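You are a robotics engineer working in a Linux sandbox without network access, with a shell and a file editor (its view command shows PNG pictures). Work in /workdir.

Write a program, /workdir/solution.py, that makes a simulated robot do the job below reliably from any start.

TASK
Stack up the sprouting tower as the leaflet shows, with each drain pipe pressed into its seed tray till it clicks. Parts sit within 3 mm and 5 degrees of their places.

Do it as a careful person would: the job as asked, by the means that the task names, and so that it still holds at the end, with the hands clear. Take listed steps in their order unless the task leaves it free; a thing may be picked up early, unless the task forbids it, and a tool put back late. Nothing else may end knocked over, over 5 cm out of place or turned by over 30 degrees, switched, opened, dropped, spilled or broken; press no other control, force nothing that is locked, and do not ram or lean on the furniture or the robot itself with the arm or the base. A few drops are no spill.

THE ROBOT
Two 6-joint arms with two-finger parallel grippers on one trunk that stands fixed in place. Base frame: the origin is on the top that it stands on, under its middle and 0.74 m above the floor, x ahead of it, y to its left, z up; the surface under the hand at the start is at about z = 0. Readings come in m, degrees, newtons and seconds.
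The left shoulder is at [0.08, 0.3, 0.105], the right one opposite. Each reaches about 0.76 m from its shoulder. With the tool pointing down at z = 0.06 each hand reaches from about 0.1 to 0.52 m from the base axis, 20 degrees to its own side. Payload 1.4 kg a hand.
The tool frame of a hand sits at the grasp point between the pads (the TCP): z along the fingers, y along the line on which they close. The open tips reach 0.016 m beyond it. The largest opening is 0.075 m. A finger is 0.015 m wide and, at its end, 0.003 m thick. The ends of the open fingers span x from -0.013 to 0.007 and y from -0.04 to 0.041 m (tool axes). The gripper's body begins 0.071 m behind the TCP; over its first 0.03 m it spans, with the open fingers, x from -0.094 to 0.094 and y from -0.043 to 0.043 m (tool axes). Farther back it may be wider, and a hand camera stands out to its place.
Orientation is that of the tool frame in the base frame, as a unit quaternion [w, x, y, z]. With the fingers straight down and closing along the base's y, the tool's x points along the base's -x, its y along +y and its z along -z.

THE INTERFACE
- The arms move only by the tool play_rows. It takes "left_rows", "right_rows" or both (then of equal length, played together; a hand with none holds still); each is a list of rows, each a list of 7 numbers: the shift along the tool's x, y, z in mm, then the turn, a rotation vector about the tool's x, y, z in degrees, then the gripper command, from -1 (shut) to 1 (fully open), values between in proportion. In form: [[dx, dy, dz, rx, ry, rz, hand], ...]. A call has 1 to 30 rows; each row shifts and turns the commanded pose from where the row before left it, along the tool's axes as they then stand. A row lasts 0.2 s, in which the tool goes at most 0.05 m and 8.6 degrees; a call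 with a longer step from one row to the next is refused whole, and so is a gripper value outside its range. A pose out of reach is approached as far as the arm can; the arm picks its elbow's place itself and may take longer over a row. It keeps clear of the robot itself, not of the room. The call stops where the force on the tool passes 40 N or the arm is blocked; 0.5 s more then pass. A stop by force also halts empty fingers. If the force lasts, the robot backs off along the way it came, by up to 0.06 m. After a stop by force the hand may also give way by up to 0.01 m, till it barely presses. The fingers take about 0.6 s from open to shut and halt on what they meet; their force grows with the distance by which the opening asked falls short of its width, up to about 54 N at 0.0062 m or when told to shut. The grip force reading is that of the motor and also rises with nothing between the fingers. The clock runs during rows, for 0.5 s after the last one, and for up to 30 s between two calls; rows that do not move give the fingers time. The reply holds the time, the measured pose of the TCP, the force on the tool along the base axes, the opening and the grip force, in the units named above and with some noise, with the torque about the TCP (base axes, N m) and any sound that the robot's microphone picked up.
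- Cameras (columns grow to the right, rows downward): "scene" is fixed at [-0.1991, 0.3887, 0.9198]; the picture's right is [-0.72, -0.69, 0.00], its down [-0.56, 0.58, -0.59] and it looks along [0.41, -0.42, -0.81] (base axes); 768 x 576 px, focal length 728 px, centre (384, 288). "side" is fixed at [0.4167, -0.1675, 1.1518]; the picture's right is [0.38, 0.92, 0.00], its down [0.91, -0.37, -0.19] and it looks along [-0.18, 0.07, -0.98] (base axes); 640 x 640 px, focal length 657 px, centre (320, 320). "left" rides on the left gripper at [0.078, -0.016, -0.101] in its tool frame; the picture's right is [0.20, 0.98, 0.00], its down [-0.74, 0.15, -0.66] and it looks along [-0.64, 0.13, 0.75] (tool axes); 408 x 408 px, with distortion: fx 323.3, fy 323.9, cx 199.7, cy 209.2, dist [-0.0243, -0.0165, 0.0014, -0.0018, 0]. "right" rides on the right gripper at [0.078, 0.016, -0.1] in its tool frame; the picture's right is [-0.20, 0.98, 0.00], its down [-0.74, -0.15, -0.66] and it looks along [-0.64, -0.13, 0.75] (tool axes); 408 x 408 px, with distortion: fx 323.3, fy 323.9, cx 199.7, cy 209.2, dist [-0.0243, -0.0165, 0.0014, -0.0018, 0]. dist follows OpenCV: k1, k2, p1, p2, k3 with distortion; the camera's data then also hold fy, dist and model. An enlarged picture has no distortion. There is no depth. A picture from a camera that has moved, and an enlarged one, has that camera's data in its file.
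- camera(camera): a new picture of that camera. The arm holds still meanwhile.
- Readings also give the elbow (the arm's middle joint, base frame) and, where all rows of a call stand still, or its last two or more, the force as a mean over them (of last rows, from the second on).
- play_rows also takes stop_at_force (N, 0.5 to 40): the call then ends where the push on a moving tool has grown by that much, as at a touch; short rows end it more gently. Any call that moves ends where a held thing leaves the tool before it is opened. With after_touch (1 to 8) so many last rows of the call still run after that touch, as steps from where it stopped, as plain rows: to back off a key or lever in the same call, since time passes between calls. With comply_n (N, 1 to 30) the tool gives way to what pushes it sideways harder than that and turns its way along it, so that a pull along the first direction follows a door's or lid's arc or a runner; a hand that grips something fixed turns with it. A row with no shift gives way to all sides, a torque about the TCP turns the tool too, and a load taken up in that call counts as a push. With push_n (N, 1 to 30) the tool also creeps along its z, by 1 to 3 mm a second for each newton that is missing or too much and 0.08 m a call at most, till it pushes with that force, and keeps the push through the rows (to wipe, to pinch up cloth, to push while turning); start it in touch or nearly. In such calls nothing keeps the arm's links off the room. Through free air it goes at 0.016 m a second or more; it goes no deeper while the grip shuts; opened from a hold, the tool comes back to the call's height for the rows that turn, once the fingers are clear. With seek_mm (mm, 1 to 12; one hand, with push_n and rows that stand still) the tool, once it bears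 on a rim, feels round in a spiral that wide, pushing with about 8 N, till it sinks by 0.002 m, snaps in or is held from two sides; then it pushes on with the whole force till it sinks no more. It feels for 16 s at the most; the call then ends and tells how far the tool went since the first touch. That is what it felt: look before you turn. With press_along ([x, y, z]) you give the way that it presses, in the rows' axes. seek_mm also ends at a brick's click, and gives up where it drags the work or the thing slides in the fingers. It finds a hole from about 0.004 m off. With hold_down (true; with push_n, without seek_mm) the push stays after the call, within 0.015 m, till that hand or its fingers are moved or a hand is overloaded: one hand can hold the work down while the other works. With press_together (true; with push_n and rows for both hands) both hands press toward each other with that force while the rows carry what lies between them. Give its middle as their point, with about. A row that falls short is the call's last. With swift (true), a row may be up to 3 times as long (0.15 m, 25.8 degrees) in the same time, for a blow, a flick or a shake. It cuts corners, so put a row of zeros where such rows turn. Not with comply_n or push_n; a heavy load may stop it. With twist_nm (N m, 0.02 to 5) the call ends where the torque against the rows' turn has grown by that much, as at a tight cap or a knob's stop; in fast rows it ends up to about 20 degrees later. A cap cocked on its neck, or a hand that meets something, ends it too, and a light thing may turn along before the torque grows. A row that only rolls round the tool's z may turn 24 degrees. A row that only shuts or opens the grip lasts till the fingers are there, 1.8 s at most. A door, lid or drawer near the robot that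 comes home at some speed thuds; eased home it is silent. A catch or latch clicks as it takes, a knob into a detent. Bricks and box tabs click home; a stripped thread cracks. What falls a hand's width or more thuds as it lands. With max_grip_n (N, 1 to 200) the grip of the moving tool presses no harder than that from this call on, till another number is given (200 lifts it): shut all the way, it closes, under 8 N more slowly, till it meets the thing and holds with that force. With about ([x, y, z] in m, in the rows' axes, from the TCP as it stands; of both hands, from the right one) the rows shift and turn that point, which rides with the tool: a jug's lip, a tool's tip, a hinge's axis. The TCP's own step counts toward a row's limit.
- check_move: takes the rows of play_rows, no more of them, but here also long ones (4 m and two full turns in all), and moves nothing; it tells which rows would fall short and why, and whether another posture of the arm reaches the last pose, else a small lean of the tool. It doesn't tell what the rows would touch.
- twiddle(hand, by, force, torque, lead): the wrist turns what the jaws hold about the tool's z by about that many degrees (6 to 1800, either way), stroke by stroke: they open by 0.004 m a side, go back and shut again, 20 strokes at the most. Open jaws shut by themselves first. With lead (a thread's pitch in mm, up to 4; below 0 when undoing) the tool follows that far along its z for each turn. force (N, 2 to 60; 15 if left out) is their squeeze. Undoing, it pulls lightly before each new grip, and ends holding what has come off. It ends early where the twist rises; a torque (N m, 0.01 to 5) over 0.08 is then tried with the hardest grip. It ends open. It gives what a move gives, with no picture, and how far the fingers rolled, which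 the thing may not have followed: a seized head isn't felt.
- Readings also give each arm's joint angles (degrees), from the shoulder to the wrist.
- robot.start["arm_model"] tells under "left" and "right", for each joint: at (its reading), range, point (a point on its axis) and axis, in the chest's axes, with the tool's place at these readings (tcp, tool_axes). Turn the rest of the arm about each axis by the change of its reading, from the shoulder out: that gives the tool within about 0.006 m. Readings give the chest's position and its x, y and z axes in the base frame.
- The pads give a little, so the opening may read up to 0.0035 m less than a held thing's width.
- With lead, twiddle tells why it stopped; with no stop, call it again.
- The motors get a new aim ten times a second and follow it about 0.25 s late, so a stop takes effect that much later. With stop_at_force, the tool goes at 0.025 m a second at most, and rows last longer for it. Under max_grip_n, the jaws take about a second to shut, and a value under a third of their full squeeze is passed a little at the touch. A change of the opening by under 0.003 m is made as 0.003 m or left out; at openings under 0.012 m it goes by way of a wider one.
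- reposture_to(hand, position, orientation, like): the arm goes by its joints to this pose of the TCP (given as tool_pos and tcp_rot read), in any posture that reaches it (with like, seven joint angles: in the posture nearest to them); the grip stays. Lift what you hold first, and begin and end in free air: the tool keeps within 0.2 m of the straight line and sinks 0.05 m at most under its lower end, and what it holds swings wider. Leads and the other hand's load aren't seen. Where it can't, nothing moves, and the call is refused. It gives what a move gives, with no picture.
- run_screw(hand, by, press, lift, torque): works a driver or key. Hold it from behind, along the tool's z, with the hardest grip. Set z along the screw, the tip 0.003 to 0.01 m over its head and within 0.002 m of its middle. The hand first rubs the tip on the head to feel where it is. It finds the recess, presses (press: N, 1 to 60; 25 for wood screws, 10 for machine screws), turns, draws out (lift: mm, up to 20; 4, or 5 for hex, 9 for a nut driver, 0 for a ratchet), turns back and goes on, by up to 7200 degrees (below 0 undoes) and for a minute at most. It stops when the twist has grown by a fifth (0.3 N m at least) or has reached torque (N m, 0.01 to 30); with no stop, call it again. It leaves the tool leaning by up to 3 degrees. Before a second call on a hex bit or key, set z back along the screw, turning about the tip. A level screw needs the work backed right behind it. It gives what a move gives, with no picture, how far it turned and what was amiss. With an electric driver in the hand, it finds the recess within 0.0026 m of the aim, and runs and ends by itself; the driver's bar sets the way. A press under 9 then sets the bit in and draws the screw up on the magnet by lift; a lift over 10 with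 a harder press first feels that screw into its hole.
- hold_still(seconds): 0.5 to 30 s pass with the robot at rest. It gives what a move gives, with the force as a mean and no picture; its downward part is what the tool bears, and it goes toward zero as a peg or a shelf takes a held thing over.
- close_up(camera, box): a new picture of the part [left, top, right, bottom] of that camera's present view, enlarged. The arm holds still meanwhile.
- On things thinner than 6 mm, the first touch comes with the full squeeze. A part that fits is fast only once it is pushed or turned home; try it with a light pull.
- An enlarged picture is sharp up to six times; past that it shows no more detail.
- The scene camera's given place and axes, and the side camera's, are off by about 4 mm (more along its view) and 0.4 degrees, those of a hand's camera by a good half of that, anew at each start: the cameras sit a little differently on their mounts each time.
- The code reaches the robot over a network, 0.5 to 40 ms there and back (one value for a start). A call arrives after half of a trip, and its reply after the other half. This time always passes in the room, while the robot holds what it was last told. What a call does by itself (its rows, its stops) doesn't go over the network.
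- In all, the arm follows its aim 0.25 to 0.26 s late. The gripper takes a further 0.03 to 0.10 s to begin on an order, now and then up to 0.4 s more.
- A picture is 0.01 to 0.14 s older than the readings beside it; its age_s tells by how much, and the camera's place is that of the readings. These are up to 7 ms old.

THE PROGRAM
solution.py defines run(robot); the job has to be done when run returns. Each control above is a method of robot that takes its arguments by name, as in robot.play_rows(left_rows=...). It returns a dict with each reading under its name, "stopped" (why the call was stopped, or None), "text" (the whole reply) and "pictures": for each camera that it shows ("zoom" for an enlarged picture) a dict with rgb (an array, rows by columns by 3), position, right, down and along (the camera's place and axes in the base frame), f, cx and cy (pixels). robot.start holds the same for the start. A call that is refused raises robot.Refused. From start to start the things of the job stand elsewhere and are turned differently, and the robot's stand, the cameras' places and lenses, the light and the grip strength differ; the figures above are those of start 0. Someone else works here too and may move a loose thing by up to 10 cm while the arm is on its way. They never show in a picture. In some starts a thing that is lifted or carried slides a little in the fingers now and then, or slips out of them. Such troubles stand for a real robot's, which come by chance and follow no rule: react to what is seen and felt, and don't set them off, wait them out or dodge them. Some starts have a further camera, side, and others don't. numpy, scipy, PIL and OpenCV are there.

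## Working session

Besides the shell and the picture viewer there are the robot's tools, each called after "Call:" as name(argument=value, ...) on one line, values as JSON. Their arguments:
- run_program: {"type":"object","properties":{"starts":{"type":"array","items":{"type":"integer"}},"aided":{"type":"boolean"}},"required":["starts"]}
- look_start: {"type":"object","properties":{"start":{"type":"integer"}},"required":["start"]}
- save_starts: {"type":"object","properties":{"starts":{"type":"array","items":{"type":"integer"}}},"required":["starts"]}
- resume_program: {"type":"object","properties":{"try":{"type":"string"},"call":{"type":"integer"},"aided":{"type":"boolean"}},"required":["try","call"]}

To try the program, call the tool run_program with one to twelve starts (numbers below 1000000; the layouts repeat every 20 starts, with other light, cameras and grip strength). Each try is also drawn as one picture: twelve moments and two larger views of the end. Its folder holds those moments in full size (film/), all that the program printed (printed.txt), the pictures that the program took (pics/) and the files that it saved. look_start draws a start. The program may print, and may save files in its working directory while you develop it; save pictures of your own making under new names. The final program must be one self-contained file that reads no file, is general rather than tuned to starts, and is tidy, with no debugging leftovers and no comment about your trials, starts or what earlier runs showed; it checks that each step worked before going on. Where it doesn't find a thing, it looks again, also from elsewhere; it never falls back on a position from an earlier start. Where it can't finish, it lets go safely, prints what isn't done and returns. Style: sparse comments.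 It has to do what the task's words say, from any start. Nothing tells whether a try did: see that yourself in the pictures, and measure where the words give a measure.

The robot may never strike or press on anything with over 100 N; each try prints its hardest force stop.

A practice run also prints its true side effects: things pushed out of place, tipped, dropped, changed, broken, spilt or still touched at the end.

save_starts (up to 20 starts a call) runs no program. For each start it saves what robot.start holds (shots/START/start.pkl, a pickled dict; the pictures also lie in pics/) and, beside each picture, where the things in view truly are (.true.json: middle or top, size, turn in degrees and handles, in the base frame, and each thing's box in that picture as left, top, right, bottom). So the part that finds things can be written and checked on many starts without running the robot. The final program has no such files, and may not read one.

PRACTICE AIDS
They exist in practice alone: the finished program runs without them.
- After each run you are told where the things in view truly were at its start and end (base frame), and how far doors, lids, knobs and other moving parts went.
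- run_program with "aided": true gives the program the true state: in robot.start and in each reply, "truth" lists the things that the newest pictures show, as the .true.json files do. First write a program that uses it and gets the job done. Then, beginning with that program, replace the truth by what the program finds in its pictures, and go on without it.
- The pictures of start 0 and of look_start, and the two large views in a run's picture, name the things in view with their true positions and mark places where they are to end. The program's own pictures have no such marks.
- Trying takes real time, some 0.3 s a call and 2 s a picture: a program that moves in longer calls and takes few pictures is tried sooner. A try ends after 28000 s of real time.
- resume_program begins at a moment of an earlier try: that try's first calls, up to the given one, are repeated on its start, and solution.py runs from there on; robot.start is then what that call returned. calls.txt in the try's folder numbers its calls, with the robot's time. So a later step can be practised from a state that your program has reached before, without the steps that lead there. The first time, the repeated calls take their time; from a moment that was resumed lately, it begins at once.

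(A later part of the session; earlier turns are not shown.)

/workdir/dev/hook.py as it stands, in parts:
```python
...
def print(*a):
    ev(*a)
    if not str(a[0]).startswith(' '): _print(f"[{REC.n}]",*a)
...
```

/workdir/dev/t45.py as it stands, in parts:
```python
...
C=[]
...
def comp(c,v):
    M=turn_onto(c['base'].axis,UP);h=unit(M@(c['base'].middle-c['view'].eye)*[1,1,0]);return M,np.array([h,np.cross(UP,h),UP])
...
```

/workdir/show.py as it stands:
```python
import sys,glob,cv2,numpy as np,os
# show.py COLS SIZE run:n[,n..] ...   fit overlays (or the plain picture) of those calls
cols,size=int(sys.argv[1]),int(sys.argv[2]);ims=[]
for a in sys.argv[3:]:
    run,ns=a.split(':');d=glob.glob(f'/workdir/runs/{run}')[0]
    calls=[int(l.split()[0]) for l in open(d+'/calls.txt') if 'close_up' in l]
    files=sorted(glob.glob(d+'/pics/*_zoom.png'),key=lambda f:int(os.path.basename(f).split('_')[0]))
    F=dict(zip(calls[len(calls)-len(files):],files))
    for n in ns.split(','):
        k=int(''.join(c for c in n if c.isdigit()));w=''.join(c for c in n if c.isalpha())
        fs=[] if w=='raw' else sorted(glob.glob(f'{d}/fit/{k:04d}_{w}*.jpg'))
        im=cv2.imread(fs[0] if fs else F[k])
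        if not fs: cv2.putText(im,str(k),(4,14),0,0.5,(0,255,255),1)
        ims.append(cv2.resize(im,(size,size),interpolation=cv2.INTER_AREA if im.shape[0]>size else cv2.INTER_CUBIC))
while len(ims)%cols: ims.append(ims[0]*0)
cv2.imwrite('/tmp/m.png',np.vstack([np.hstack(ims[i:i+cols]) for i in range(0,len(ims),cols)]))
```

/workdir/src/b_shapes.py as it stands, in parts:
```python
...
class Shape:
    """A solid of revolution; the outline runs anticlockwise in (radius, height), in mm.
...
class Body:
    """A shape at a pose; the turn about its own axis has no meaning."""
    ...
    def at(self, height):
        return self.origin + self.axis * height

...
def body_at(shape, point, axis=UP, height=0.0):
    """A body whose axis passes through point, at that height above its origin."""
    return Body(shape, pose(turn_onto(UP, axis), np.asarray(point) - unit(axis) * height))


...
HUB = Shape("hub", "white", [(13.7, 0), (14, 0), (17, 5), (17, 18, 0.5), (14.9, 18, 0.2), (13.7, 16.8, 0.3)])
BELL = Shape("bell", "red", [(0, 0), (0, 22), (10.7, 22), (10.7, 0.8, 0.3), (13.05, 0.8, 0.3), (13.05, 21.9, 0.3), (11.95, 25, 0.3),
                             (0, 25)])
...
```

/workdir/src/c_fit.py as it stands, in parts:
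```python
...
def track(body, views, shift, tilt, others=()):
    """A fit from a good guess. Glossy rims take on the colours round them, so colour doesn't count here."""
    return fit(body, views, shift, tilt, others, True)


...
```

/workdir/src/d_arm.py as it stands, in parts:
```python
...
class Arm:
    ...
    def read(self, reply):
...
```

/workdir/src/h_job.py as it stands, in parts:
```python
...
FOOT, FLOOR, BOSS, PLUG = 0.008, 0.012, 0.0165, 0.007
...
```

```bash
cd /workdir && sed -n 330,640p src/h_job.py
```

```text
            rise = math.radians(rng.uniform(0, 80))
            axis = heading(toward + rng.uniform(-70, 70)) * math.cos(rise) + UP * math.sin(rise)
            body = body_at(shape, point, axis)
            giving, G = best_pose(giver.side, giver.held, body, UP, (0.005,), OPEN / 2, around[0], nothing, 20)
            if G is None:
                continue
            q = inverse(giver.side, G)[0]
            if around[0].clearance(arm_points(giver.side, q, OPEN / 2), 0.02) < 0.02:
                continue
            partner = Obstacles(arm_solids(giver.side, q, giver.opening))
            for cost, hold in holds:
                taking, T = best_pose(taker.side, hold.body, body, axis, (0.05, 0.02), hold.opening, partner, nothing, 15)
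                if T is not None and around[1].clearance(arm_points(taker.side, inverse(taker.side, T)[0], hold.opening), 0.02) >= 0.02:
                    upward = (T @ taker.mount)[2, 2]
                    options.append((cost + giving + taking + 2 * max(upward + 0.3, 0), q, hold, inv(G) @ T))
        if not options:
            raise Setback(f"no way to pass the {shape.name} from hand to hand")
        return min(options, key=lambda o: o[0])[1:]

    def hand_over(self, giver):
        taker = self.other(giver)
        q, hold, relative = self.meeting(giver, taker)
        planned = giver.held
        self.travel(giver, q)
        body = self.check_load(giver)
        T = carrying(planned.moved(giver.T), body) @ giver.T @ relative
        taker.set_opening(0.04)
        self.hover(taker, T, body.axis, 0.045, 0.06)
        spot = nearest_patch(taker.look(hull(body, 0.022)), body)
        tries = [body] + ([body.moved(translation(spot - body.middle))] if spot is not None else [])
        view = taker.look(hull(tries[-1], 0.01))
        seen = max((track(fit(b, [view], 0.005, 6), [view], 0.001, 2) for b in tries), key=lambda b: b.score)
        hiders = hand_solids(carrying(body, seen) @ giver.T, giver.opening, 0.001)
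        view.hiders += hiders
        seen = track(seen, [view], 0.002, 3)
        if seen.score < 0.5:
            raise Setback(f"the {body.shape.name} can't be seen in the other hand")
        taker.set_opening(hold.opening)
        self.close_in(taker, seen, carrying(body, seen) @ T, hold, seen.axis, [], hiders)
        giver.hold = giver.held = None
        giver.set_opening(body.shape.radius * 2 + 0.018)
        self.withdraw(taker, seen.axis * 0.06)
        self.check_load(taker)
        return taker

    # ---- putting

    def posts(self, spotter, busy):
        """Postures, the best first, from which the free arm's camera has a clear view of the top of the tower."""
        base, options = self.base().moved(translation(spotter.offset)), []
        target = base.at(base.shape.high + 0.01)
        rims = np.array([target + heading(a) * 0.06 + UP * z for a in range(0, 360, 20) for z in (-0.012, 0.045)])
        obstacles = Obstacles(self.obstacles(spotter).solids + busy)
        lens, sight = spotter.mount[:3, 3] - WRIST_IN_TOOL, spotter.mount[:3, :3] @ unit([0, -0.24, 1.0])
        for azimuth, radius, z, roll in self.rng.uniform([-140, 0.12, 0.08, -80], [140, 0.7, 0.3, 80], (6000, 4)):
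            eye = wrist = arm_base(spotter.side) + heading(azimuth) * radius ** 2 + UP * (target[2] + z)
            if not 0.2 < np.linalg.norm(target - wrist) < 0.44:
                continue
            for _ in range(3):
                rise = 90 - angle(eye - target, UP)
                R = rot(target - eye, roll) @ tool_axes(bearing(target - eye), 65 - rise)
                R = turn_onto(R @ sight, target - eye) @ R
                eye = wrist + R @ lens
            S, distance = pose(R, wrist - R @ WRIST_IN_TOOL), np.linalg.norm(target - eye)
            q, margin = inverse(spotter.side, S)
            if margin > 4 and abs(q[4]) < 75 and 12 < rise < 52 and distance > 0.19:
                balls = arm_points(spotter.side, q, OPEN)
                room = min(own_clearance(spotter.side, q, balls) + 0.01, obstacles.clearance(balls, 0.04))
                if room > 0.024:
                    view = View(spotter.camera.lens, S @ spotter.mount)
                    hidden = np.min([s.first_hit(view.eye, rims) for s in busy + hand_solids(S, OPEN)], 0) < 1
                    hidden |= ~view.inside(view.project(rims), 8)
                    options.append((4 * hidden.mean() + 3 * distance + ((rise - 30) / 22) ** 2 + (q[4] / 150) ** 2 - 20 * room, q))
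                    if len(options) > 50:
                        break
        return [q for _, q in sorted(options, key=lambda o: o[0])]

    def post(self, spotter, arm, T):
        spotter.set_opening(OPEN)
        for q in self.posts(spotter, self.solids(arm)[:-1] + arm_solids(arm.side, inverse(arm.side, T)[0], arm.opening))[:4]:
            corners = find_path(spotter.side, spotter.q, q, OPEN, None, self.obstacles(spotter))
            if corners is not None:
                return spotter.sweep(corners)
        raise Setback("no place from which to watch the tower")

    def watch(self, spotter, arm, base, first):
        """See the tower and the part over it from the side: gives the base as each of the two arms has it."""
        body = self.check_load(arm)
        if first:
            seen = body.moved(carrying(self.base().moved(translation(arm.offset)), base))
            view = spotter.look(np.vstack([hull(base, 0.04), hull(seen, 0.04)]))
            turn = slide(view, self.room.outline(base) + [seen])
            outline = self.room.outline(base.moved(turn))
            seen = refind(seen.moved(turn), view, outline[:1])
            base = refind(base.moved(turn), view, lambda b: [seen] + self.tower_at(b), outline[0].shape)
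        else:
            seen = body.moved(self.between_arms)
        hiders = [s.moved(carrying(body, seen)) for s in arm_solids(arm.side, arm.q, arm.opening, 0.002)]
        view = spotter.look(np.vstack([hull(base, 0.004), hull(seen, 0.008)]), hiders)
        seen = track(fit(seen, [view], 0.003, 2, [base]), [view], 0.001, 1, [base])
        shift, tilt = (0.001, 0.5) if first else (leeway(0.0002, view.T[:3, :2] * 0.001), 0.15)
        base = track(base, [view], shift, tilt, lambda b: [seen] + self.tower_at(b))
        if base.score < (0.45 if first else 0.25) or seen.score < 0.45:
            raise Setback("the tower is not where it was")
        self.between_arms = carrying(body, seen)
        return base, base.moved(inv(self.between_arms))

    def sight_seat(self, arm, base, first):
        """See the held part and the tray that takes it; gives that tray and the body to centre on."""
        shape, body = arm.held.shape, arm.held.moved(arm.T)
        views = [arm.look()]
        if first:
            outline = self.room.outline(base)
            base = base.moved(slide(views[0], outline, [body]))
            base = refind(base, views[0], lambda b: [body] + self.tower_at(b), outline[0].shape)
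        if shape.small:
            views.append(arm.look(np.vstack([hull(body, 0.006), hull(body_at(HUB, base.at(FLOOR), base.axis), 0.004)])))
        body = self.check_load(arm, views[-1], [base] + self.tower_at(base))
        for used, shift, tilt in ((views[:1], 0.002, 1.5), (views, 0.0012, 1)):
            base = track(base, used, shift, tilt, lambda b: [body] + self.tower_at(b))
        if base.score < 0.45 or base.support < 10:
            raise Setback("the tower is not where it was")
        if shape is BELL:
            hub = body_at(HUB, base.at(FLOOR), base.axis)
            hub = track(hub, views[1:], leeway(0.0004, base.T[:3, :2] * 0.0012), 0.3, [base, body] + self.tower_at(base)[:1])
            if hub.score > 0.45:
                return base, body_at(TRAY, hub.at(HUB.high), base.axis, FLOOR + HUB.high)
        return base, base

    def place(self, arm, T):
        shape, hold, spotter = arm.held.shape, arm.hold, self.other(arm)
        stacked = shape in (TRAY, LID)
        base = target = self.base().moved(translation(arm.offset))
        watched = self.base().moved(translation(spotter.offset if spotter.tower_offset is None else spotter.tower_offset))
        height, entry, release = seat_of(shape, base)
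        clear, hang = base.shape.high - height - release, max(release, 0.0015)
        size = {PIPE: 0.0006, BELL: 0.0006}.get(shape, 0.0007)
        self.park(spotter)
        self.hover(arm, T, base.axis, clear + 0.025, clear + 0.05)
        if stacked:
            self.post(spotter, arm, T)

        def look(first=False):
            nonlocal base, watched, target
            if stacked:
                watched, base = self.watch(spotter, arm, watched, first)
                target = base
            else:
                base, target = self.sight_seat(arm, base, first)
            aside, above, lean = offset_in(target, arm.held.moved(arm.T))
            print(f"   look {aside * 1e3:.1f} {(above - height) * 1e3:.1f} {lean:.1f}")
            return aside, above - height, lean

        def over_seat(gap):
            return carrying(arm.held.moved(T), body_at(shape, target.at(height + gap), target.axis)) @ T

        def lower(gap, free):
            """Go down to that height over the seat and centre the part there; False if it is held up."""
            arm.glide(over_seat(gap), 0.005 if free else 0.0015, free)
            for n in range(5):
                aside, above, lean = look()
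                if above > gap + 0.003 and not free:
                    return False
                if n == 4 or aside < 1.4 * size and lean < 2 and abs(above - gap) < 0.0022:
                    return aside < 0.003
                arm.settle(over_seat(gap), arm.held.origin, leeway(size, target.axis * 0.0012), 1.2)

        look(True)
        if np.linalg.norm(base.origin - self.base().origin - arm.offset) > (0.04 if arm.tower_offset is None else 0.022):
            raise Setback("the tower is not where it was")
        arm.offset = arm.tower_offset = base.origin - self.base().origin
        arm.exit = base.axis * (clear + 0.035 + 0.015 * stacked)
        arm.glide(within_reach(arm.side, over_seat(entry + 0.013), 1.0), 0.008)
        look()
        arm.clicked, stages = False, np.linspace(entry + 0.004, hang, 2 + int((entry - hang) / 0.012))
        if not any(all(lower(gap, gap > entry) for gap in stages) for _ in range(3)):
            raise Setback(f"the {shape.name} did not go down to its seat")
        if shape is PIPE and not self.press(arm, -base.axis) and look()[1] > 0.0007:
            raise Setback("the pipe did not click home")
        arm.hold = arm.held = None
        arm.set_opening(hold.opening)
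        self.withdraw(arm, arm.exit)
        if stacked:
            self.inspect(spotter, shape, watched, self.solids(arm, 0.008))
        else:
            self.inspect(arm, shape, base, [])

    def inspect(self, eye, shape, base, hiders):
        """Enter the part that was let go into the tower if it sits as it should, else among the loose ones."""
        height = seat_of(shape, base)[0]

        def seated(b):
            return body_at(shape, b.at(height), b.axis)

        views = [eye.look(np.vstack([hull(base, 0.006), hull(seated(base), 0.006)]), hiders)]
        for shift, tilt in [(leeway(0.0002, views[0].T[:3, :2] * 0.001), 0.15)] if hiders else [(0.004, 2), (0.001, 1)]:
            base = track(base, views, shift, tilt, lambda b: [seated(b)] + self.tower_at(b))
        if shape.small:
            views.append(eye.look(hull(seated(base), 0.01)))
        others = [base] + self.tower_at(base)
        seen = track(seated(base), views, 0.001, 2, others)
        if seen.score < 0.55:
            seen = likeliest([seen, track(track(seen, views, 0.004, 6, others), views, 0.001, 2, others)])
        aside, above, lean = offset_in(base, seen)
        print(f"   inspect {shape.name} {seen.score:.2f} {aside * 1e3:.1f} {(above - height) * 1e3:.1f} {lean:.1f}")
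        if seen.score > 0.45 and aside < 0.004 and abs(above - height) < 0.0025 and lean < (4 if shape.small else 2.8):
            self.room.tower.append(seated(self.base()))
            return
        if seen.score > 0.45:
            self.room.loose.append(seen.moved(carrying(base, self.base())))
        raise Setback(f"the {shape.name} does not sit right")

    def press(self, arm, way):
        """Push straight along the way, harder and harder, by aiming each soft joint past where it stands."""
        start, point = arm.q, apply(arm.T, arm.held.origin)
        for force in range(4, 37, 4):
            if not arm.clicked:
                torque = jacobian(arm.side, arm.q, point)[:3].T @ way * force * 180 / math.pi
                lead = np.degrees(torque / STIFFNESS) + np.where(np.abs(torque) > 0.1 * force, np.sign(torque), 0) * STICTION
                arm.play([forward(arm.side, start + lead)[0]] * 3)
                print("   press", force, np.round((apply(arm.T, arm.held.origin) - point) * 1e3, 1), arm.clicked)
        arm.play(line(arm.aim, arm.relax(), 0.02))
        return arm.clicked

    def set_down(self, arm):
        """Put the held part on a free spot between the arms, in whichever way it can rest."""
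        shape, held, opening = arm.held.shape, arm.held, arm.hold.opening
        things, supports = map(Obstacles, self.surroundings(arm))
        rng, options = self.rng, []
        for _ in range(3000):
            point = rng.uniform([0.14, -0.55, 0.02], [0.46, 0.33, 0.02])
            axis = rng.choice([a for a in resting_axes(shape) if abs(a[2]) < 0.9 or a[2] * arm.hold.body.axis[2] < 0])
            body = self.room.grounded(body_at(shape, point - UP * (0.015 - shape.middle[2]), axis, shape.middle[2]), point + UP)
            body = body.moved(translation(arm.offset))
            foot = np.array([[*(body.middle + heading(a) * (shape.extent + 0.012))[:2], arm.offset[2] + 0.02, 0] for a in range(0, 360, 30)])
            heights = [supports.clearance(foot[k:k + 1], 1) for k in range(len(foot))]
            if np.ptp(heights) < 0.001 and things.clearance(np.vstack([foot, foot.mean(0)]), 0.02) >= 0.02:
                cost, T = best_pose(arm.side, held, body, UP, (0.03, 0.05), opening, things, supports, 20)
                if T is not None:
                    options.append((cost + 60 * np.linalg.norm(point - [0.26, -0.03, 0.02]), T, body))
                if len(options) > 15:
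                    break
        if not options:
            raise Setback(f"no place to put the {shape.name} down")
        _, T, body = min(options, key=lambda o: o[0])
        self.park(self.other(arm))
        self.hover(arm, T, UP, 0.045, 0.09)
        arm.exit = UP * 0.07
        arm.glide(shifted(T, UP * 0.012), 0.008)
        arm.glide(shifted(T, -UP * 0.004), 0.003, False)
        arm.hold = arm.held = None
        arm.set_opening(opening)
        self.room.loose.append(body.moved(translation(-arm.offset)))
        self.withdraw(arm, arm.exit)

    def back_off(self):
        for arm in self.arms:
            if arm.held is not None and arm.opening < max(0.001, arm.hold.width - 0.0075):
                arm.hold = arm.held = None
            if arm.exit is not None:
                self.withdraw(arm, arm.exit)

    def add(self, shape):
        self.failed = []
        for attempt in range(6):
            try:
                self.back_off()
                arm = next((arm for arm in self.arms if arm.held), None)
                if not self.room.tower or arm and attempt:
                    self.survey([BASIN], lambda: self.room.tower)
                if not self.room.tower:
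                    raise Setback("the basin is nowhere to be seen")
                arm = arm or self.fetch(shape)
                if not arm.hold.final:
                    arm = self.hand_over(arm)
                arm.offset = arm.offset if arm.tower_offset is None else arm.tower_offset
                T = self.placing(arm, arm.held, arm.hold.opening)[1]
                if T is None:
                    self.set_down(arm)
                else:
                    self.place(arm, T)
                    return True
            except Setback as setback:
                print(f"{setback}; trying again")
        return False


def run(robot):
    job = Job(robot)
    job.prepare()
    for shape in STEPS:
        if not job.add(shape):
            print(f"Not done: the {shape.name}")
            break
    job.back_off()
    for arm in job.arms:
        job.park(arm)
```

```bash
cd /workdir && sh build.sh final && cat dev/t46.py dev/run.py dev/world.py dev/sub.py dev/pl.sh ev.sh && cat dev/t39.py dev/t37.py
```

```text
src=open('/workdir/dev/t44.py').read();exec(src[:src.index('rows={}')])
import time
out=[]
for d in sorted(glob.glob('/workdir/runs/'+sys.argv[1])):
    R=Run(os.path.basename(d));E=truths(R);F=R.fits
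    states=sorted(int(os.path.basename(f)[:-4]) for f in glob.glob(d+'/state/*.pkl'))
    for i,f in enumerate(F):
        if f['caller']=='refind' and F[i-1]['caller']=='refind' and F[i-1]['n']==f['n']:
            n=f['n'][0];s0=max(s for s in states if s<=n);job=R.state(s0);tier=sum(b.shape is TRAY for b in job.room.tower)
            seen=F[i+2]['out'];views=[R.view(n),R.view(n+1)];views[0].hiders=views[1].hiders
            bz=(23,62,102,142)[tier];tb=[v for k,nm,v in E if k<=n and nm=='tray' and v[2]==bz][-1] if tier else np.array([0,0,23.])
            th=[v for k,nm,v in E if k<=n+1 and nm==seen.shape.name and v[2]>bz+30 and k>s0]
            if not th: continue
            t=time.time();base=f['out'];ray=base.middle-views[0].eye
            res=[fit_stack(job.room.tiers(base.moved(translation(ray*s))),views,lambda b:[seen]+[x for x in job.tower_at(b) if x.shape not in (TRAY,BASIN)]) for s in (0,-0.02,0.02)]
            B,sup=max(res,key=lambda r:r[1]);top=B[0];M=turn_onto(top.axis,UP);h=unit(M@ray*[1,1,0]);A=np.array([h,np.cross(UP,h),UP])
            e1=A@(M@(seen.middle-top.middle)*1e3-(th[-1]-tb));e2=A@(M@(top.middle-B[-1].middle)*1e3-(tb-[0,0,23]))
            old=F[i+3]['out'];e0=A@(turn_onto(old.axis,UP)@(seen.middle-old.middle)*1e3-(th[-1]-tb))
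            print(d[-2:],n,tier,'held-top',e1.round(1),'old',e0.round(1),'top-basin',e2.round(1)[:2],'true',(A@tb)[:2].round(1),[round(r[1]) for r in res],round(time.time()-t,1));out.append([*e1,*e0,*e2[:2]])
print(np.mean(out,0),np.std(out,0))
exec(open('/workdir/dev/load.py').read())
import json,re,sys
from PIL import Image
SHAPES={s.name:s for s in (BASIN,TRAY,PIPE,MESH,BELL,LID,SOCKET,HUB,*STACKS)}
class FakeRobot:
    Refused=RuntimeError
class U(pickle.Unpickler):
    def persistent_load(s,p):
        return FakeRobot() if p[0]=='robot' else SHAPES[p[1]] if p[0]=='shape' else globals()[p[1]] if p[0]=='class' else HOLDS[SHAPES[p[1]]][p[2]]
class Run:
    def __init__(s,name):
        s.dir=glob.glob(f'/workdir/runs/{name}')[0]
        calls=[int(l.split()[0]) for l in open(s.dir+'/calls.txt') if 'close_up' in l]
        files=sorted(glob.glob(s.dir+'/pics/*_zoom.png'),key=lambda f:int(os.path.basename(f).split('_')[0]))
        s.file=dict(zip(calls[len(calls)-len(files):],files))
        s.log=pickle.load(open(s.dir+'/log.pkl','rb'))
        if os.path.exists(s.dir+'/fits.pkl'): s.views,s.fits=U(open(s.dir+'/fits.pkl','rb')).load()
    def state(s,n): return U(open(f'{s.dir}/state/{n}.pkl','rb')).load()
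    def pic(s,n):
        p=json.load(open(s.file[n][:-3]+'json'));p['rgb']=np.array(Image.open(s.file[n]).convert('RGB'));return p
    def reply(s,n): return [e for e in s.log if e['n']<=n][-1]['r']
    def view(s,n):
        T,hiders=s.views[n];return View(s.pic(n),T,hiders)
    def hand_view(s,n,arm,blind=None):
        p=s.pic(n);arm.read(s.reply(n));arm.T=camera_pose(p)@inv(arm.given_mount)
        return View(p,arm.T@arm.mount,hand_solids(arm.T,arm.opening,arm.blind if blind is None else blind))
def wire(view,solids,im,scale=2,col=(0,255,255)):
    for c in solids:
        uv=view.project(c.points[view.depth(c.points)>0.02])*scale
        if len(uv)>2: cv2.polylines(im,[cv2.convexHull(np.clip(uv,-9000,9000).astype(np.int32))],True,col,1,cv2.LINE_AA)
    return im
def bright(view,g=0.6):
    return cv2.resize((255*(view.rgb[:,:,::-1]/255)**g).astype(np.uint8),None,fx=2,fy=2,interpolation=cv2.INTER_CUBIC)
def joints(R,side,a,b):
    for e in R.log:
        if a<=e['n']<=b and (side+'_rows' in e['args'] or e['args'].get('hand')==side):
            r=e['r']; rows=np.array(e['args'].get(side+'_rows',[[0]*7]))
            print(e['n'],len(rows),np.round(rows[:,:6].sum(0),1),np.round(np.array(r[side+'_tool_pos'])*1e3,1),np.round(np.array(r[side+'_joint angles'])[[0,1,3,4,5,6]],1),r[side+'_ft_force'],r[side+'_grip_width'])
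__name__='x'
exec(open('/workdir/dev/t12.py').read())
import pickle,time
class Fake:
    Refused=RuntimeError
    def __init__(s,k): s.start=pickle.load(open(f'/workdir/shots/{k}/start.pkl','rb'))
def world(k,bearings=None):
    job=Job(Fake(k));room=job.room;T=truth(k)
    for c in job.cameras: room.find_furniture(View(c.lens,c.T,job.arms_in(c)),c.offset)
    for t in T:
        if 'board' in t['name']: room.plates[t['name'][-10:]]=(pose(rot(UP,t['yaw']+90),[*t['centre'][:2],0]),1)
    c=job.cameras[0];room.find_furniture(View(c.lens,c.T,job.arms_in(c)),c.offset)
    rng=np.random.default_rng(k)
    for t in T:
        s=NAMES.get(t['name'])
        if s:
            ax=rot(UP,rng.uniform(0,360))@rot([0,1,0],t['tilt'])@UP
            if not s.small:
                ax=UP
                if t['tilt']>2:
                    B=min([p[0] for n,p in room.plates.items() if 'board' in n],key=lambda B:np.linalg.norm(B[:2,3]-t['centre'][:2]))
                    d=np.array(t['centre'])-B[:3,3];d[2]=0;d=np.where(np.abs(d)>0.09,d,0)
                    if d.any(): ax=rot(np.cross(UP,d),t['tilt'])@UP
            room.enter(body_at(s,t['centre'],ax,s.middle[2]))
    for a in job.arms: a.q=job.rest[a];a.T=forward(a.side,a.q)[0]
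    return job
def grow(job,n):
    job.room.tower=job.room.tower[:1]
    for i in range(n): job.room.tower.append(body_at(TRAY,job.base().at(seat_of(TRAY,job.base())[0])))
_t=truth;exec(open('/workdir/dev/run.py').read().split('\n',1)[1]);truth=_t
def mapped(k):
    src={0:'011_start20',1:'011_start21',6:'011_start26',7:'011_start27'}.get(k)
    if src: f=sorted(glob.glob(f'/workdir/runs/{src}/state/*.pkl'),key=lambda f:int(os.path.basename(f)[:-4]))[0]
    else: f=glob.glob(f'/workdir/runs/01[23]_start{k}/state/0.pkl')[0]
    job=U(open(f,'rb')).load()
    for a in job.arms: a.q=job.rest[a];a.T=forward(a.side,a.q)[0];a.offset=np.zeros(3)
    return job
def sub(f,a,b,n=1):
    f='/workdir/src/'+[x for x in __import__('os').listdir('/workdir/src') if x.startswith(f+'_')][0] if len(f)==1 else f
    s=open(f).read(); assert s.count(a)>=1,(f,a)
    if n==1: assert s.count(a)==1,(f,a,s.count(a))
    open(f,'w').write(s.replace(a,b))
#!/bin/sh
# pl.sh RUN [from to]: placements in one line each
awk -v a=${2:-0} -v b=${3:-99999} '{n=substr($1,2)+0; if(n>=a&&n<=b)print}' /workdir/runs/$1/events.txt | grep 'look \|press\|inspect \|> place\|TRUE\|trying' | grep -v 'fit \|CHECKP\|TRUE .*@' | sed 's/^\[\([0-9]*\) [0-9]*s\] */\1 /' | tr '\n' ';' | sed 's/[0-9]* look //g; s/[0-9]* press/P/g; s/ False//g; s/\([0-9]*\) > place/\n\1/g; s/  */ /g' | cut -c1-${W:-700}; echo
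#!/bin/sh
# ev.sh RUN FROM TO [f]   events between two call numbers; f = with fits
awk -v a=$2 -v b=$3 '{n=substr($1,2)+0; if(n>=a&&n<=b)print}' /workdir/runs/$1/events.txt | if [ "$4" = f ]; then grep -v '> travel\|CHECKP\|back_off'; else grep -v '> travel\|  fit \|CHECKP\|back_off\|MAP'; fi | cut -c1-${W:-200}
exec(open('/workdir/dev/world.py').read())
def feasible(job,part,holds):
    r=''
    for h in holds:
        for arm in job.arms:
            if job.picking(arm,part,h)[1] is not None: r+=f'{HOLDS[part.shape].index(h)}{arm.side[0]} '
        if r.count(' ')>3: break
    return r or '-- '
ims=[]
for k in range(int(sys.argv[1]),20,2):
    job=mapped(k);T=truth(k)
    for part in job.room.parts(PIPE)+job.room.parts(BELL):
        lying=abs(part.axis[2])<0.8
        t=min((t for t in T if NAMES.get(t['name']) is part.shape),key=lambda t:np.linalg.norm(t['centre']-part.middle))
        line_=[]
        for n in (0,1,3):
            grow(job,n)
            hs=[h for h in HOLDS[part.shape] if (60<angle(h.body.axis,UP)<135)==lying or not lying]
            line_.append(feasible(job,part,hs))
        if min(l.count(' ') for l in line_)<4 or abs(angle(part.axis,UP)-t['tilt'])>8: print(k,part.shape.name,np.round(part.middle,3),round(angle(part.axis,UP)),t['tilt'],round(bearing(part.axis)),'tower %.3f'%np.linalg.norm((part.middle-job.base().origin)[:2]),'|'.join(line_),flush=True)
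exec(open('/workdir/dev/world.py').read())
for k in range(int(sys.argv[1]),20,2):
    job=world(k);out=[];t=time.time()
    for n,shape in ((0,TRAY),(2,TRAY),(3,LID)):
        grow(job,n)
        for arm in job.arms:
            (c,T),h=min(((job.placing(arm,h.body,h.opening),h) for h in HOLDS[shape][2:8:2]),key=lambda o:o[0][0]+o[1].cost)
            if T is None: out.append(f'{n}{arm.side[0]}:--');continue
            arm.held=h.body;q0=arm.q;arm.q=inverse(arm.side,within_reach(arm.side,shifted(T,UP*0.045)))[0];arm.T=forward(arm.side,arm.q)[0]
            busy=job.solids(arm)[:-1]+arm_solids(arm.side,inverse(arm.side,T)[0],0.003)
            P=job.posts(job.other(arm),busy);sp=job.other(arm)
            ok=next((i for i,q in enumerate(P[:4]) if find_path(sp.side,sp.q,q,OPEN,None,job.obstacles(sp))),None)
            out.append(f'{n}{arm.side[0]}:{len(P)}/{ok}')
            arm.held=None;arm.q=q0;arm.T=forward(arm.side,q0)[0]
    print(k,np.round(job.room.tower[0].origin[:2],2),'leaflet' in job.room.plates,*out,round(time.time()-t))
```

```bash
cd /workdir && python3 dev/t46.py '014*'; cat dev/t44.py | head -30
```

```text
20 82 0 held-top [-0.1  0.1 -0.1] old [-0.2  0.1 -0.1] top-basin [0. 0.] true [0. 0.] [146, 145, 145] 0.2
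20 366 1 held-top [ 1.4  0.4 -0.5] old [ 1.1  0.4 -0.3] top-basin [-1.2 -0.3] true [ 0.5 -0.9] [148, 148, 146] 0.2
20 746 2 held-top [ 1.7  0.4 -0.6] old [ 1.5  0.4 -0.4] top-basin [-0.4 -0.2] true [-2.  -0.3] [147, 147, 143] 0.3
20 1009 3 held-top [ 1.4 -0.5  0. ] old [ 0.8 -0.5  0.3] top-basin [ 0.2 -0.2] true [-2.8  1.5] [130, 133, 128] 0.4
21 282 1 held-top [ 0.5  0.8 -0.3] old [-5.6  1.   5.3] top-basin [-0.1  0.1] true [-1.  -0.3] [138, 142, 102] 0.2
21 325 1 held-top [ 1.6 -0.3  0.1] old [-1.8 -0.6  2.8] top-basin [-3.3  0.5] true [ 1.3 -0.6] [135, 135, 111] 0.2
21 387 1 held-top [-0.4 -0.2 -0.6] old [-0.7 -1.6  1.3] top-basin [-0.9 -0. ] true [ 1.3 -0.6] [124, 121, 119] 0.2
21 440 1 held-top [1.5 0.1 0.1] old [ 2.6 -0.8  0.1] top-basin [-1.1  0.2] true [ 1. -1.] [146, 146, 147] 0.2
21 704 2 held-top [ 0.8 -0.  -0.9] old [ 0.7  0.  -0.8] top-basin [-0.7 -0.6] true [0. 0.] [119, 118, 118] 0.3
21 1119 3 held-top [-0.1 -0.1 -0.1] old [-0.3 -0.  -0.2] top-basin [1.2 0.3] true [-2.1  0.7] [99, 100, 98] 0.4
24 77 0 held-top [-0.7  0.1  0.3] old [-0.7  0.2  0.3] top-basin [0. 0.] true [0. 0.] [122, 121, 120] 0.1
24 284 1 held-top [ 1.7 -0.  -0.6] old [ 1.3 -0.1 -0.3] top-basin [-0.5  0.2] true [-0.1  1. ] [164, 165, 156] 0.2
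24 339 1 held-top [-0.9 -0.1  1.3] old [-3.2 -0.5  3.8] top-basin [ 0.  -0.5] true [0.9 0.4] [126, 125, 129] 0.2
24 396 1 held-top [ 0.4  0.6 -0.3] old [-0.4  0.6  0.5] top-basin [-0.1 -1. ] true [-0.8  1.8] [143, 144, 143] 0.2
24 438 1 held-top [ 1.3 -1.4  0.6] old [ 1.1 -1.5  0.8] top-basin [-2.9  0.4] true [ 1.3 -0.6] [130, 129, 125] 0.2
24 742 2 held-top [ 1.   0.4 -0.6] old [ 0.8  0.4 -0.3] top-basin [ 0.2 -0. ] true [0. 0.] [134, 132, 133] 0.3
24 1008 3 held-top [ 0.9 -0.6  0.3] old [ 1.  -0.7  0.1] top-basin [-0.6  1.3] true [ 0.8 -2.1] [147, 146, 147] 0.3
26 71 0 held-top [ 0.9  0.9 -0.2] old [ 0.8  0.9 -0.1] top-basin [0. 0.] true [0. 0.] [116, 114, 114] 0.1
26 261 1 held-top [-0.   0.9 -0.2] old [-0.2  0.7  0.1] top-basin [0.7 0.3] true [-1.4  0.2] [139, 138, 137] 0.2
26 501 2 held-top [ 0.9 -0.1 -0.5] old [0.1 0.  0.3] top-basin [-2.1  0.5] true [ 0.3 -2. ] [174, 172, 169] 0.3
26 797 3 held-top [ 2.1  0.3 -1.1] old [ 1.5  0.3 -0.6] top-basin [-1.7  0.4] true [ 0.3 -3. ] [174, 174, 172] 0.4
[ 0.75  0.07 -0.19  0.02 -0.06  0.61 -0.63  0.07] [0.84 0.53 0.52 1.76 0.68 1.5  1.08 0.46]
exec(open('/workdir/dev/run.py').read())
np.set_printoptions(precision=2,suppress=True,linewidth=170)
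SEAT={'tray':(62,102,142),'lid':(174,),'pipe':(59,99,139),'mesh':(59,99,139),'bell':(64,104,144)}
def truths(R):
    ev=[]
    for l in open(R.dir+'/events.txt'):
        if 'TRUE' in l:
            for m in re.finditer(r'(\w+)\((-?\d+),(-?\d+),(\d+)/',l): ev.append((int(l[1:].split()[0]),m[1],np.array([float(m[k]) for k in (2,3,4)])))
    return ev
rows={}
for name in sys.argv[1:]:
  for d in sorted(glob.glob(f'/workdir/runs/{name}')):
    R=Run(os.path.basename(d));E=truths(R);F=R.fits
    states=sorted(int(os.path.basename(f)[:-4]) for f in glob.glob(d+'/state/*.pkl'))
    for i,f in enumerate(F):
        if f['caller']=='watch' and f['out'].shape in (TRAY,BASIN) and i and F[i-1]['caller']=='watch' and F[i-1]['plain'] and len(F[i-1]['others'])==1 and F[i-1]['others'][0].shape is f['out'].shape and F[i-1]['n']==f['n'] and f['others'][0].origin[2]>f['out'].origin[2]: seen,base=F[i-1]['out'],f['out']
        elif f['caller']=='sight_seat' and f['out'].shape is TRAY and np.ndim(f['shift'])==0 and f['shift']==0.0012: seen,base=f['others'][0],f['out']
        else: continue
        n=f['n'][-1];job=R.state(max(s for s in states if s<=n));tier=sum(b.shape is TRAY for b in job.room.tower)
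        bz=(23,62,102,142)[tier]
        tb=[v for k,nm,v in E if k<=n and nm=='tray' and v[2]==bz][-1] if tier else np.array([0,0,23.])
        th=[v for k,nm,v in E if k<=n and nm==seen.shape.name and v[2]>bz+(30 if seen.shape in (TRAY,LID) else -4) and k>max(s for s in states if s<=n)]
        if not th or seen.score<0.45 or base.score<0.45: continue
        M=turn_onto(base.axis,UP);dv=M@(seen.middle-base.middle)*1e3;err=dv-(th[-1]-tb)
        if np.linalg.norm(err)>6 or dv[2]>(62 if seen.shape in (TRAY,LID) else 42): continue
        ray=M@(base.middle-R.views[n][0][:3,3]);h=unit(ray*[1,1,0])
        rows.setdefault((seen.shape.name,base.shape.name),{}).setdefault((d[-2:],tier),[]).append([err@h,err@np.cross(UP,h),err[2],90-angle(-ray,UP)])
for k,G in rows.items():
    M=np.array([np.mean(v,0) for v in G.values()]);print(k,len(M),'away/left/up/rise mean',M.mean(0),'sd between',M.std(0),'within',np.mean([np.std(v,0) for v in G.values()],0))
    if len(sys.argv)>9 or k[0] in ('tray','lid'): print('    ',*[f'{g[0]}.{g[1]}{np.mean(v,0)[:3].round(1)}' for g,v in G.items()])
```

```bash
cd /workdir && cat dev/ov.py | head -20; python3 dev/ov.py 2 700 014_start20:747,367 && python3 show.py 2 700 014_start20:747raw,367raw && cp /tmp/m.png /tmp/raw.png && python3 dev/ov.py 2 700 014_start20:747,367 && python3 -c "
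import cv2,numpy as np
a=cv2.imread('/tmp/raw.png');b=cv2.imread('/tmp/m.png');print(a.shape,b.shape);cv2.imwrite('/tmp/m.png',np.vstack([a,b]))"
```

```text
# ov.py COLS SIZE run:n,n ...   all final fits of a picture, drawn on it
exec(open('/workdir/dev/run.py').read())
def draw(view,fits,size):
    k=size/view.size[0];im=cv2.resize((255*(view.rgb[:,:,::-1]/255)**0.8).astype(np.uint8),None,fx=k,fy=k,interpolation=cv2.INTER_CUBIC)
    for i,(b,others) in enumerate(fits):
        e=Edges(b,[view],others,3,300,True)
        if e.n:
            like=(e.strength*np.exp(-0.5*(e.at/0.8)**2)).max(1)
            for u,l in zip(e.uv*k,like): cv2.circle(im,(int(u[0]*16-8),int(u[1]*16-8)),16,(255,0,255) if l<0.3 else ((255,255,0),(0,255,255),(255,128,0))[i%3],-1,cv2.LINE_AA,4)
        cv2.putText(im,f"{b.shape.name} {getattr(b,'score',0):.2f}",(4,14+16*i),0,0.5,(0,0,255),1)
    return im
def montage(ims,cols):
    h=max(i.shape[0] for i in ims);ims=[np.pad(i,((0,h-i.shape[0]),(0,0),(0,0))) for i in ims]
    while len(ims)%cols: ims.append(ims[0]*0)
    cv2.imwrite('/tmp/m.png',np.vstack([np.hstack(ims[i:i+cols]) for i in range(0,len(ims),cols)]))
if __name__=='__main__':
    ims=[]
    for a in sys.argv[3:]:
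        run,ns=a.split(':');R=Run(run)
        for n in map(int,ns.split(',')):
(700, 1400, 3) (700, 1400, 3)
```

View /tmp/m.png

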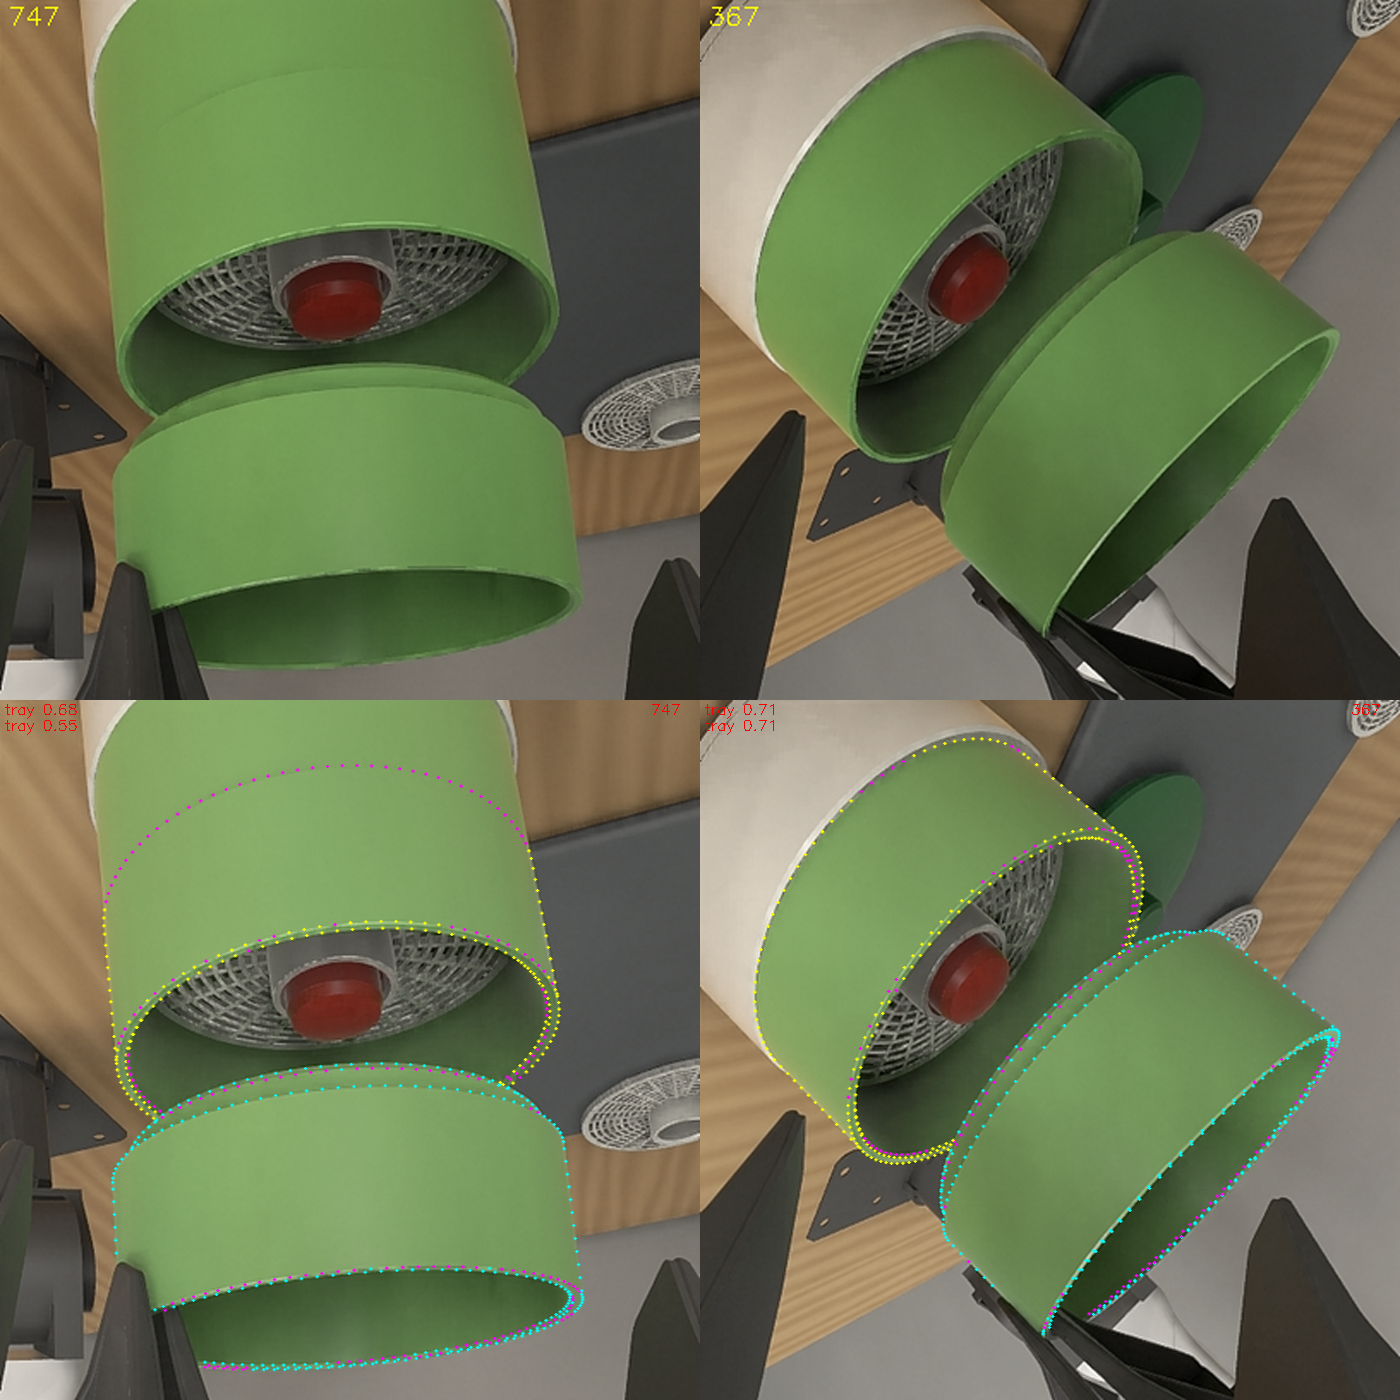

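```bash
cd /workdir && cat dev/t45.py; python3 - <<'E'
import json
for k in (0,1,7):
    for t in json.load(open(f'/workdir/shots/{k}/pics/000_scene.true.json')) if isinstance(json.load(open(f'/workdir/shots/{k}/pics/000_scene.true.json')),list) else json.load(open(f'/workdir/shots/{k}/pics/000_scene.true.json'))['things']:
        if 'bell' in t['name'] or 'mesh' in t['name']: print(k,{a:b for a,b in t.items() if a!='box'})
E
grep -n "BELL = " dev/solution_011.py -A1; grep 'inspect bell' runs/014_*/events.txt | grep -v fit
```

```text
src=open('/workdir/dev/t44.py').read();exec(src[:src.index('rows={}')])
C=[]
for d in sorted(glob.glob(f'/workdir/runs/014*')):
    R=Run(os.path.basename(d));E=truths(R);F=R.fits
    states=sorted(int(os.path.basename(f)[:-4]) for f in glob.glob(d+'/state/*.pkl'));seen_n={}
    for i,f in enumerate(F):
        n=f['n'][-1]
        if f['caller']=='sight_seat' and f['out'].shape is HUB: base,hub,bell,kind=f['others'][0],f['out'],f['others'][1],'held'
        elif f['caller']=='inspect' and f['out'].shape is BELL: base,hub,bell,kind=f['others'][0],None,f['out'],'seated'
        else: continue
        s0=max(s for s in states if s<=n);job=R.state(s0);tier=sum(b.shape is TRAY for b in job.room.tower);bz=(23,62,102,142)[tier]
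        g=lambda nm,ok:[v for k,m,v in E if k<=n and m==nm and ok(v[2])][-1]
        tb,tm,th=g('tray',lambda z:z==bz),g('mesh',lambda z:z==bz-3),g('bell',lambda z:z>bz)
        if th[2]-bz>32: continue
        C.append(dict(run=d[-2:],tier=tier,kind=kind,base=base,hub=hub,bell=bell,tb=tb,tm=tm,th=th,view=R.view(n),n=n))
def comp(c,v):
    M=turn_onto(c['base'].axis,UP);h=unit(M@(c['base'].middle-c['view'].eye)*[1,1,0]);return M,np.array([h,np.cross(UP,h),UP])
def report(name,f,kind):
    G={}
    for c in C:
        if c['kind']==kind: G.setdefault((c['run'],c['tier']),[]).append(f(c,*comp(c,0)))
    M=np.array([np.mean(v,0) for v in G.values()]);print(name,kind,len(M),M.mean(0),'sd',M.std(0))
if __name__=='__main__':
  report('hub-tray',lambda c,M,A:A@(M@(c['hub'].middle-c['base'].middle)*1e3-(c['tm']-c['tb'])),'held')
  report('bell-hub',lambda c,M,A:A@(M@(c['bell'].middle-c['hub'].middle)*1e3-(c['th']-c['tm'])),'held')
  report('bell tilt',lambda c,M,A:np.degrees(A@M@c['bell'].axis),'held')
  report('bell-tray',lambda c,M,A:A@(M@(c['bell'].middle-c['base'].middle)*1e3-(c['th']-c['tb']-[0,0,.5])),'seated')
  report('bell tilt',lambda c,M,A:np.degrees(A@M@c['bell'].axis),'seated')
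  for r,lo,ch,rt in ((12.95,3,23.9,11.9),(12.95,2.5,23.9,11.9),(12.95,2,23.9,11.9),(12.95,3.5,23.9,11.9),(12.95,3,23.5,11.9),(12.95,3,24.3,11.9),(12.95,3,23.9,12.05),(12.95,3,23.9,11.75),(12.95,1,23.9,11.9),(12.95,0.01,23.9,11.9)):
    S=Shape('bell','red',[(0,0),(0,24),(10.6,24),(10.6,lo,0.3),(r,lo,0.3),(r,ch,0.3),(rt,27,0.3),(0,27)]);out=[]
    for c in C[::3]:
        if c['kind']!='held': continue
        b=track(track(Body(S,c['bell'].T),[c['view']],0.002,4,[c['base']]),[c['view']],0.001,2,[c['base']]);M,A=comp(c,0)
        out.append([b.score,*A@(M@(b.middle-c['base'].middle)*1e3-(c['th']-c['tb'])),np.degrees(A@M@b.axis)[0]])
    print(r,lo,ch,rt,np.round(np.mean(out,0),3).tolist())
0 {'name': 'seed mesh', 'centre': [0.387, -0.303, 0.017], 'size': [0.107, 0.107, 0.018], 'yaw': -90.0, 'tilt': 0, 'foot_top_z': [0.008, 0.026]}
0 {'name': 'siphon bell', 'centre': [0.191, 0.123, 0.022], 'size': [0.026, 0.026, 0.027], 'yaw': -147.0, 'tilt': 0, 'foot_top_z': [0.008, 0.035]}
0 {'name': 'seed mesh', 'centre': [0.382, -0.492, 0.017], 'size': [0.107, 0.107, 0.018], 'yaw': -115.0, 'tilt': 0, 'foot_top_z': [0.008, 0.026]}
0 {'name': 'siphon bell', 'centre': [0.214, 0.073, 0.022], 'size': [0.026, 0.026, 0.027], 'yaw': -138.0, 'tilt': 0, 'foot_top_z': [0.008, 0.035]}
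0 {'name': 'seed mesh', 'centre': [0.172, -0.484, 0.016], 'size': [0.107, 0.107, 0.018], 'yaw': -130.0, 'tilt': 8, 'foot_top_z': [-0.003, 0.035]}
0 {'name': 'siphon bell', 'centre': [0.434, 0.133, 0.022], 'size': [0.026, 0.026, 0.027], 'yaw': 91.0, 'tilt': 0, 'foot_top_z': [0.008, 0.035]}
0 {'name': 'sprouting tower mesh board', 'centre': [0.315, -0.375, 0.004], 'size': [0.27, 0.27, 0.008], 'yaw': -90.0, 'tilt': 0, 'foot_top_z': [0.0, 0.008]}
1 {'name': 'seed mesh', 'centre': [0.411, -0.3, 0.017], 'size': [0.107, 0.107, 0.018], 'yaw': -90.0, 'tilt': 0, 'foot_top_z': [0.008, 0.026]}
1 {'name': 'siphon bell', 'centre': [0.281, 0.089, 0.022], 'size': [0.026, 0.026, 0.027], 'yaw': -176.0, 'tilt': 0, 'foot_top_z': [0.008, 0.035]}
1 {'name': 'seed mesh', 'centre': [0.39, -0.453, 0.017], 'size': [0.107, 0.107, 0.018], 'yaw': -174.0, 'tilt': 0, 'foot_top_z': [0.008, 0.026]}
1 {'name': 'siphon bell', 'centre': [0.202, 0.085, 0.013], 'size': [0.026, 0.026, 0.027], 'yaw': 79.0, 'tilt': 90, 'foot_top_z': [-0.003, 0.029]}
1 {'name': 'seed mesh', 'centre': [0.224, -0.516, 0.016], 'size': [0.107, 0.107, 0.018], 'yaw': 57.0, 'tilt': 8, 'foot_top_z': [-0.003, 0.034]}
1 {'name': 'siphon bell', 'centre': [0.272, -0.009, 0.022], 'size': [0.026, 0.026, 0.027], 'yaw': 148.0, 'tilt': 0, 'foot_top_z': [0.008, 0.035]}
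1 {'name': 'sprouting tower mesh board', 'centre': [0.339, -0.372, 0.004], 'size': [0.27, 0.27, 0.008], 'yaw': -90.0, 'tilt': 0, 'foot_top_z': [0.0, 0.008]}
7 {'name': 'seed mesh', 'centre': [0.423, -0.293, 0.017], 'size': [0.107, 0.107, 0.018], 'yaw': -87.0, 'tilt': 0, 'foot_top_z': [0.008, 0.026]}
7 {'name': 'siphon bell', 'centre': [0.26, 0.087, 0.022], 'size': [0.026, 0.026, 0.027], 'yaw': -90.0, 'tilt': 0, 'foot_top_z': [0.008, 0.035]}
7 {'name': 'seed mesh', 'centre': [0.428, -0.467, 0.017], 'size': [0.107, 0.107, 0.018], 'yaw': -91.0, 'tilt': 0, 'foot_top_z': [0.008, 0.026]}
7 {'name': 'siphon bell', 'centre': [0.26, 0.043, 0.022], 'size': [0.026, 0.026, 0.027], 'yaw': -90.0, 'tilt': 0, 'foot_top_z': [0.008, 0.035]}
7 {'name': 'seed mesh', 'centre': [0.238, -0.491, 0.017], 'size': [0.107, 0.107, 0.018], 'yaw': -104.0, 'tilt': 0, 'foot_top_z': [0.008, 0.026]}
7 {'name': 'siphon bell', 'centre': [0.196, 0.065, 0.013], 'size': [0.026, 0.026, 0.027], 'yaw': 82.0, 'tilt': 90, 'foot_top_z': [-0.005, 0.031]}
7 {'name': 'sprouting tower mesh board', 'centre': [0.355, -0.368, 0.004], 'size': [0.27, 0.27, 0.008], 'yaw': -87.0, 'tilt': 0, 'foot_top_z': [0.0, 0.008]}
346:BELL = Shape("bell", "red", [(0, 24), (10.6, 24), (10.6, 0, 0.3), (10.8, 0), (12.95, 3, 0.3), (12.95, 23.9, 0.3), (11.9, 27, 0.3),
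347-                             (0, 27)])
runs/014_start20/events.txt:[338 362s]    inspect bell 0.75 0.8 -0.5 0.3
runs/014_start20/events.txt:[691 705s]    inspect bell 0.78 0.9 -0.5 0.2
runs/014_start20/events.txt:[983 1065s]    inspect bell 0.61 0.8 -0.4 0.6
runs/014_start21/events.txt:[245 252s]    inspect bell 0.81 1.2 -0.6 0.3
runs/014_start21/events.txt:[641 654s]    inspect bell 0.78 0.8 -0.6 0.6
runs/014_start21/events.txt:[1097 1122s]    inspect bell 0.74 0.8 -0.5 0.3
runs/014_start24/events.txt:[259 282s]    inspect bell 0.74 0.6 -0.8 0.4
runs/014_start24/events.txt:[718 723s]    inspect bell 0.62 0.6 -0.2 0.3
runs/014_start24/events.txt:[978 985s]    inspect bell 0.69 0.3 -0.6 0.7
runs/014_start26/events.txt:[235 245s]    inspect bell 0.74 0.5 -0.7 0.6
runs/014_start26/events.txt:[445 450s]    inspect bell 0.66 0.6 -0.3 0.1
runs/014_start26/events.txt:[773 838s]    inspect bell 0.72 0.5 -0.7 0.8
```

```bash
cd /workdir && cat > dev/t47.py <<'E'
__name__='x';exec(open('/workdir/dev/t45.py').read())
OLD=Shape("bell", "red", [(0, 24), (10.6, 24), (10.6, 0, 0.3), (10.8, 0), (12.95, 3, 0.3), (12.95, 23.9, 0.3), (11.9, 27, 0.3),(0, 27)])
for S in (BELL,OLD):
  for kind in ('held','seated'):
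    out=[]
    for c in C[::2]:
        if c['kind']!=kind: continue
        o=[c['base']]+([body_at(HUB,c['base'].at(FLOOR),c['base'].axis)] if kind=='seated' else [])
        b=track(track(Body(S,c['bell'].T),[c['view']],0.002,4,o),[c['view']],0.001,2,o);M,A=comp(c,0)
        out.append([b.score,*A@(M@(b.at(0.0135)-c['base'].middle)*1e3-(c['th']-c['tb'])),np.degrees(A@M@b.axis)[0]])
    print(kind,len(out),np.round(np.mean(out,0),2),np.round(np.std(out,0),2))
E
python3 dev/t47.py
```

```text
held 74 [ 0.7   0.09 -0.11  0.17  0.25] [0.11 1.37 0.49 0.75 2.1 ]
seated 4 [ 0.83  0.24 -0.1  -0.1  -0.72] [0.02 0.91 0.44 0.14 0.26]
held 74 [ 0.61 -0.82 -0.11 -1.2  -0.29] [0.1  0.82 0.5  0.63 1.36]
seated 4 [ 0.84 -0.57 -0.09 -1.08 -0.45] [0.02 0.9  0.45 0.15 0.22]
```

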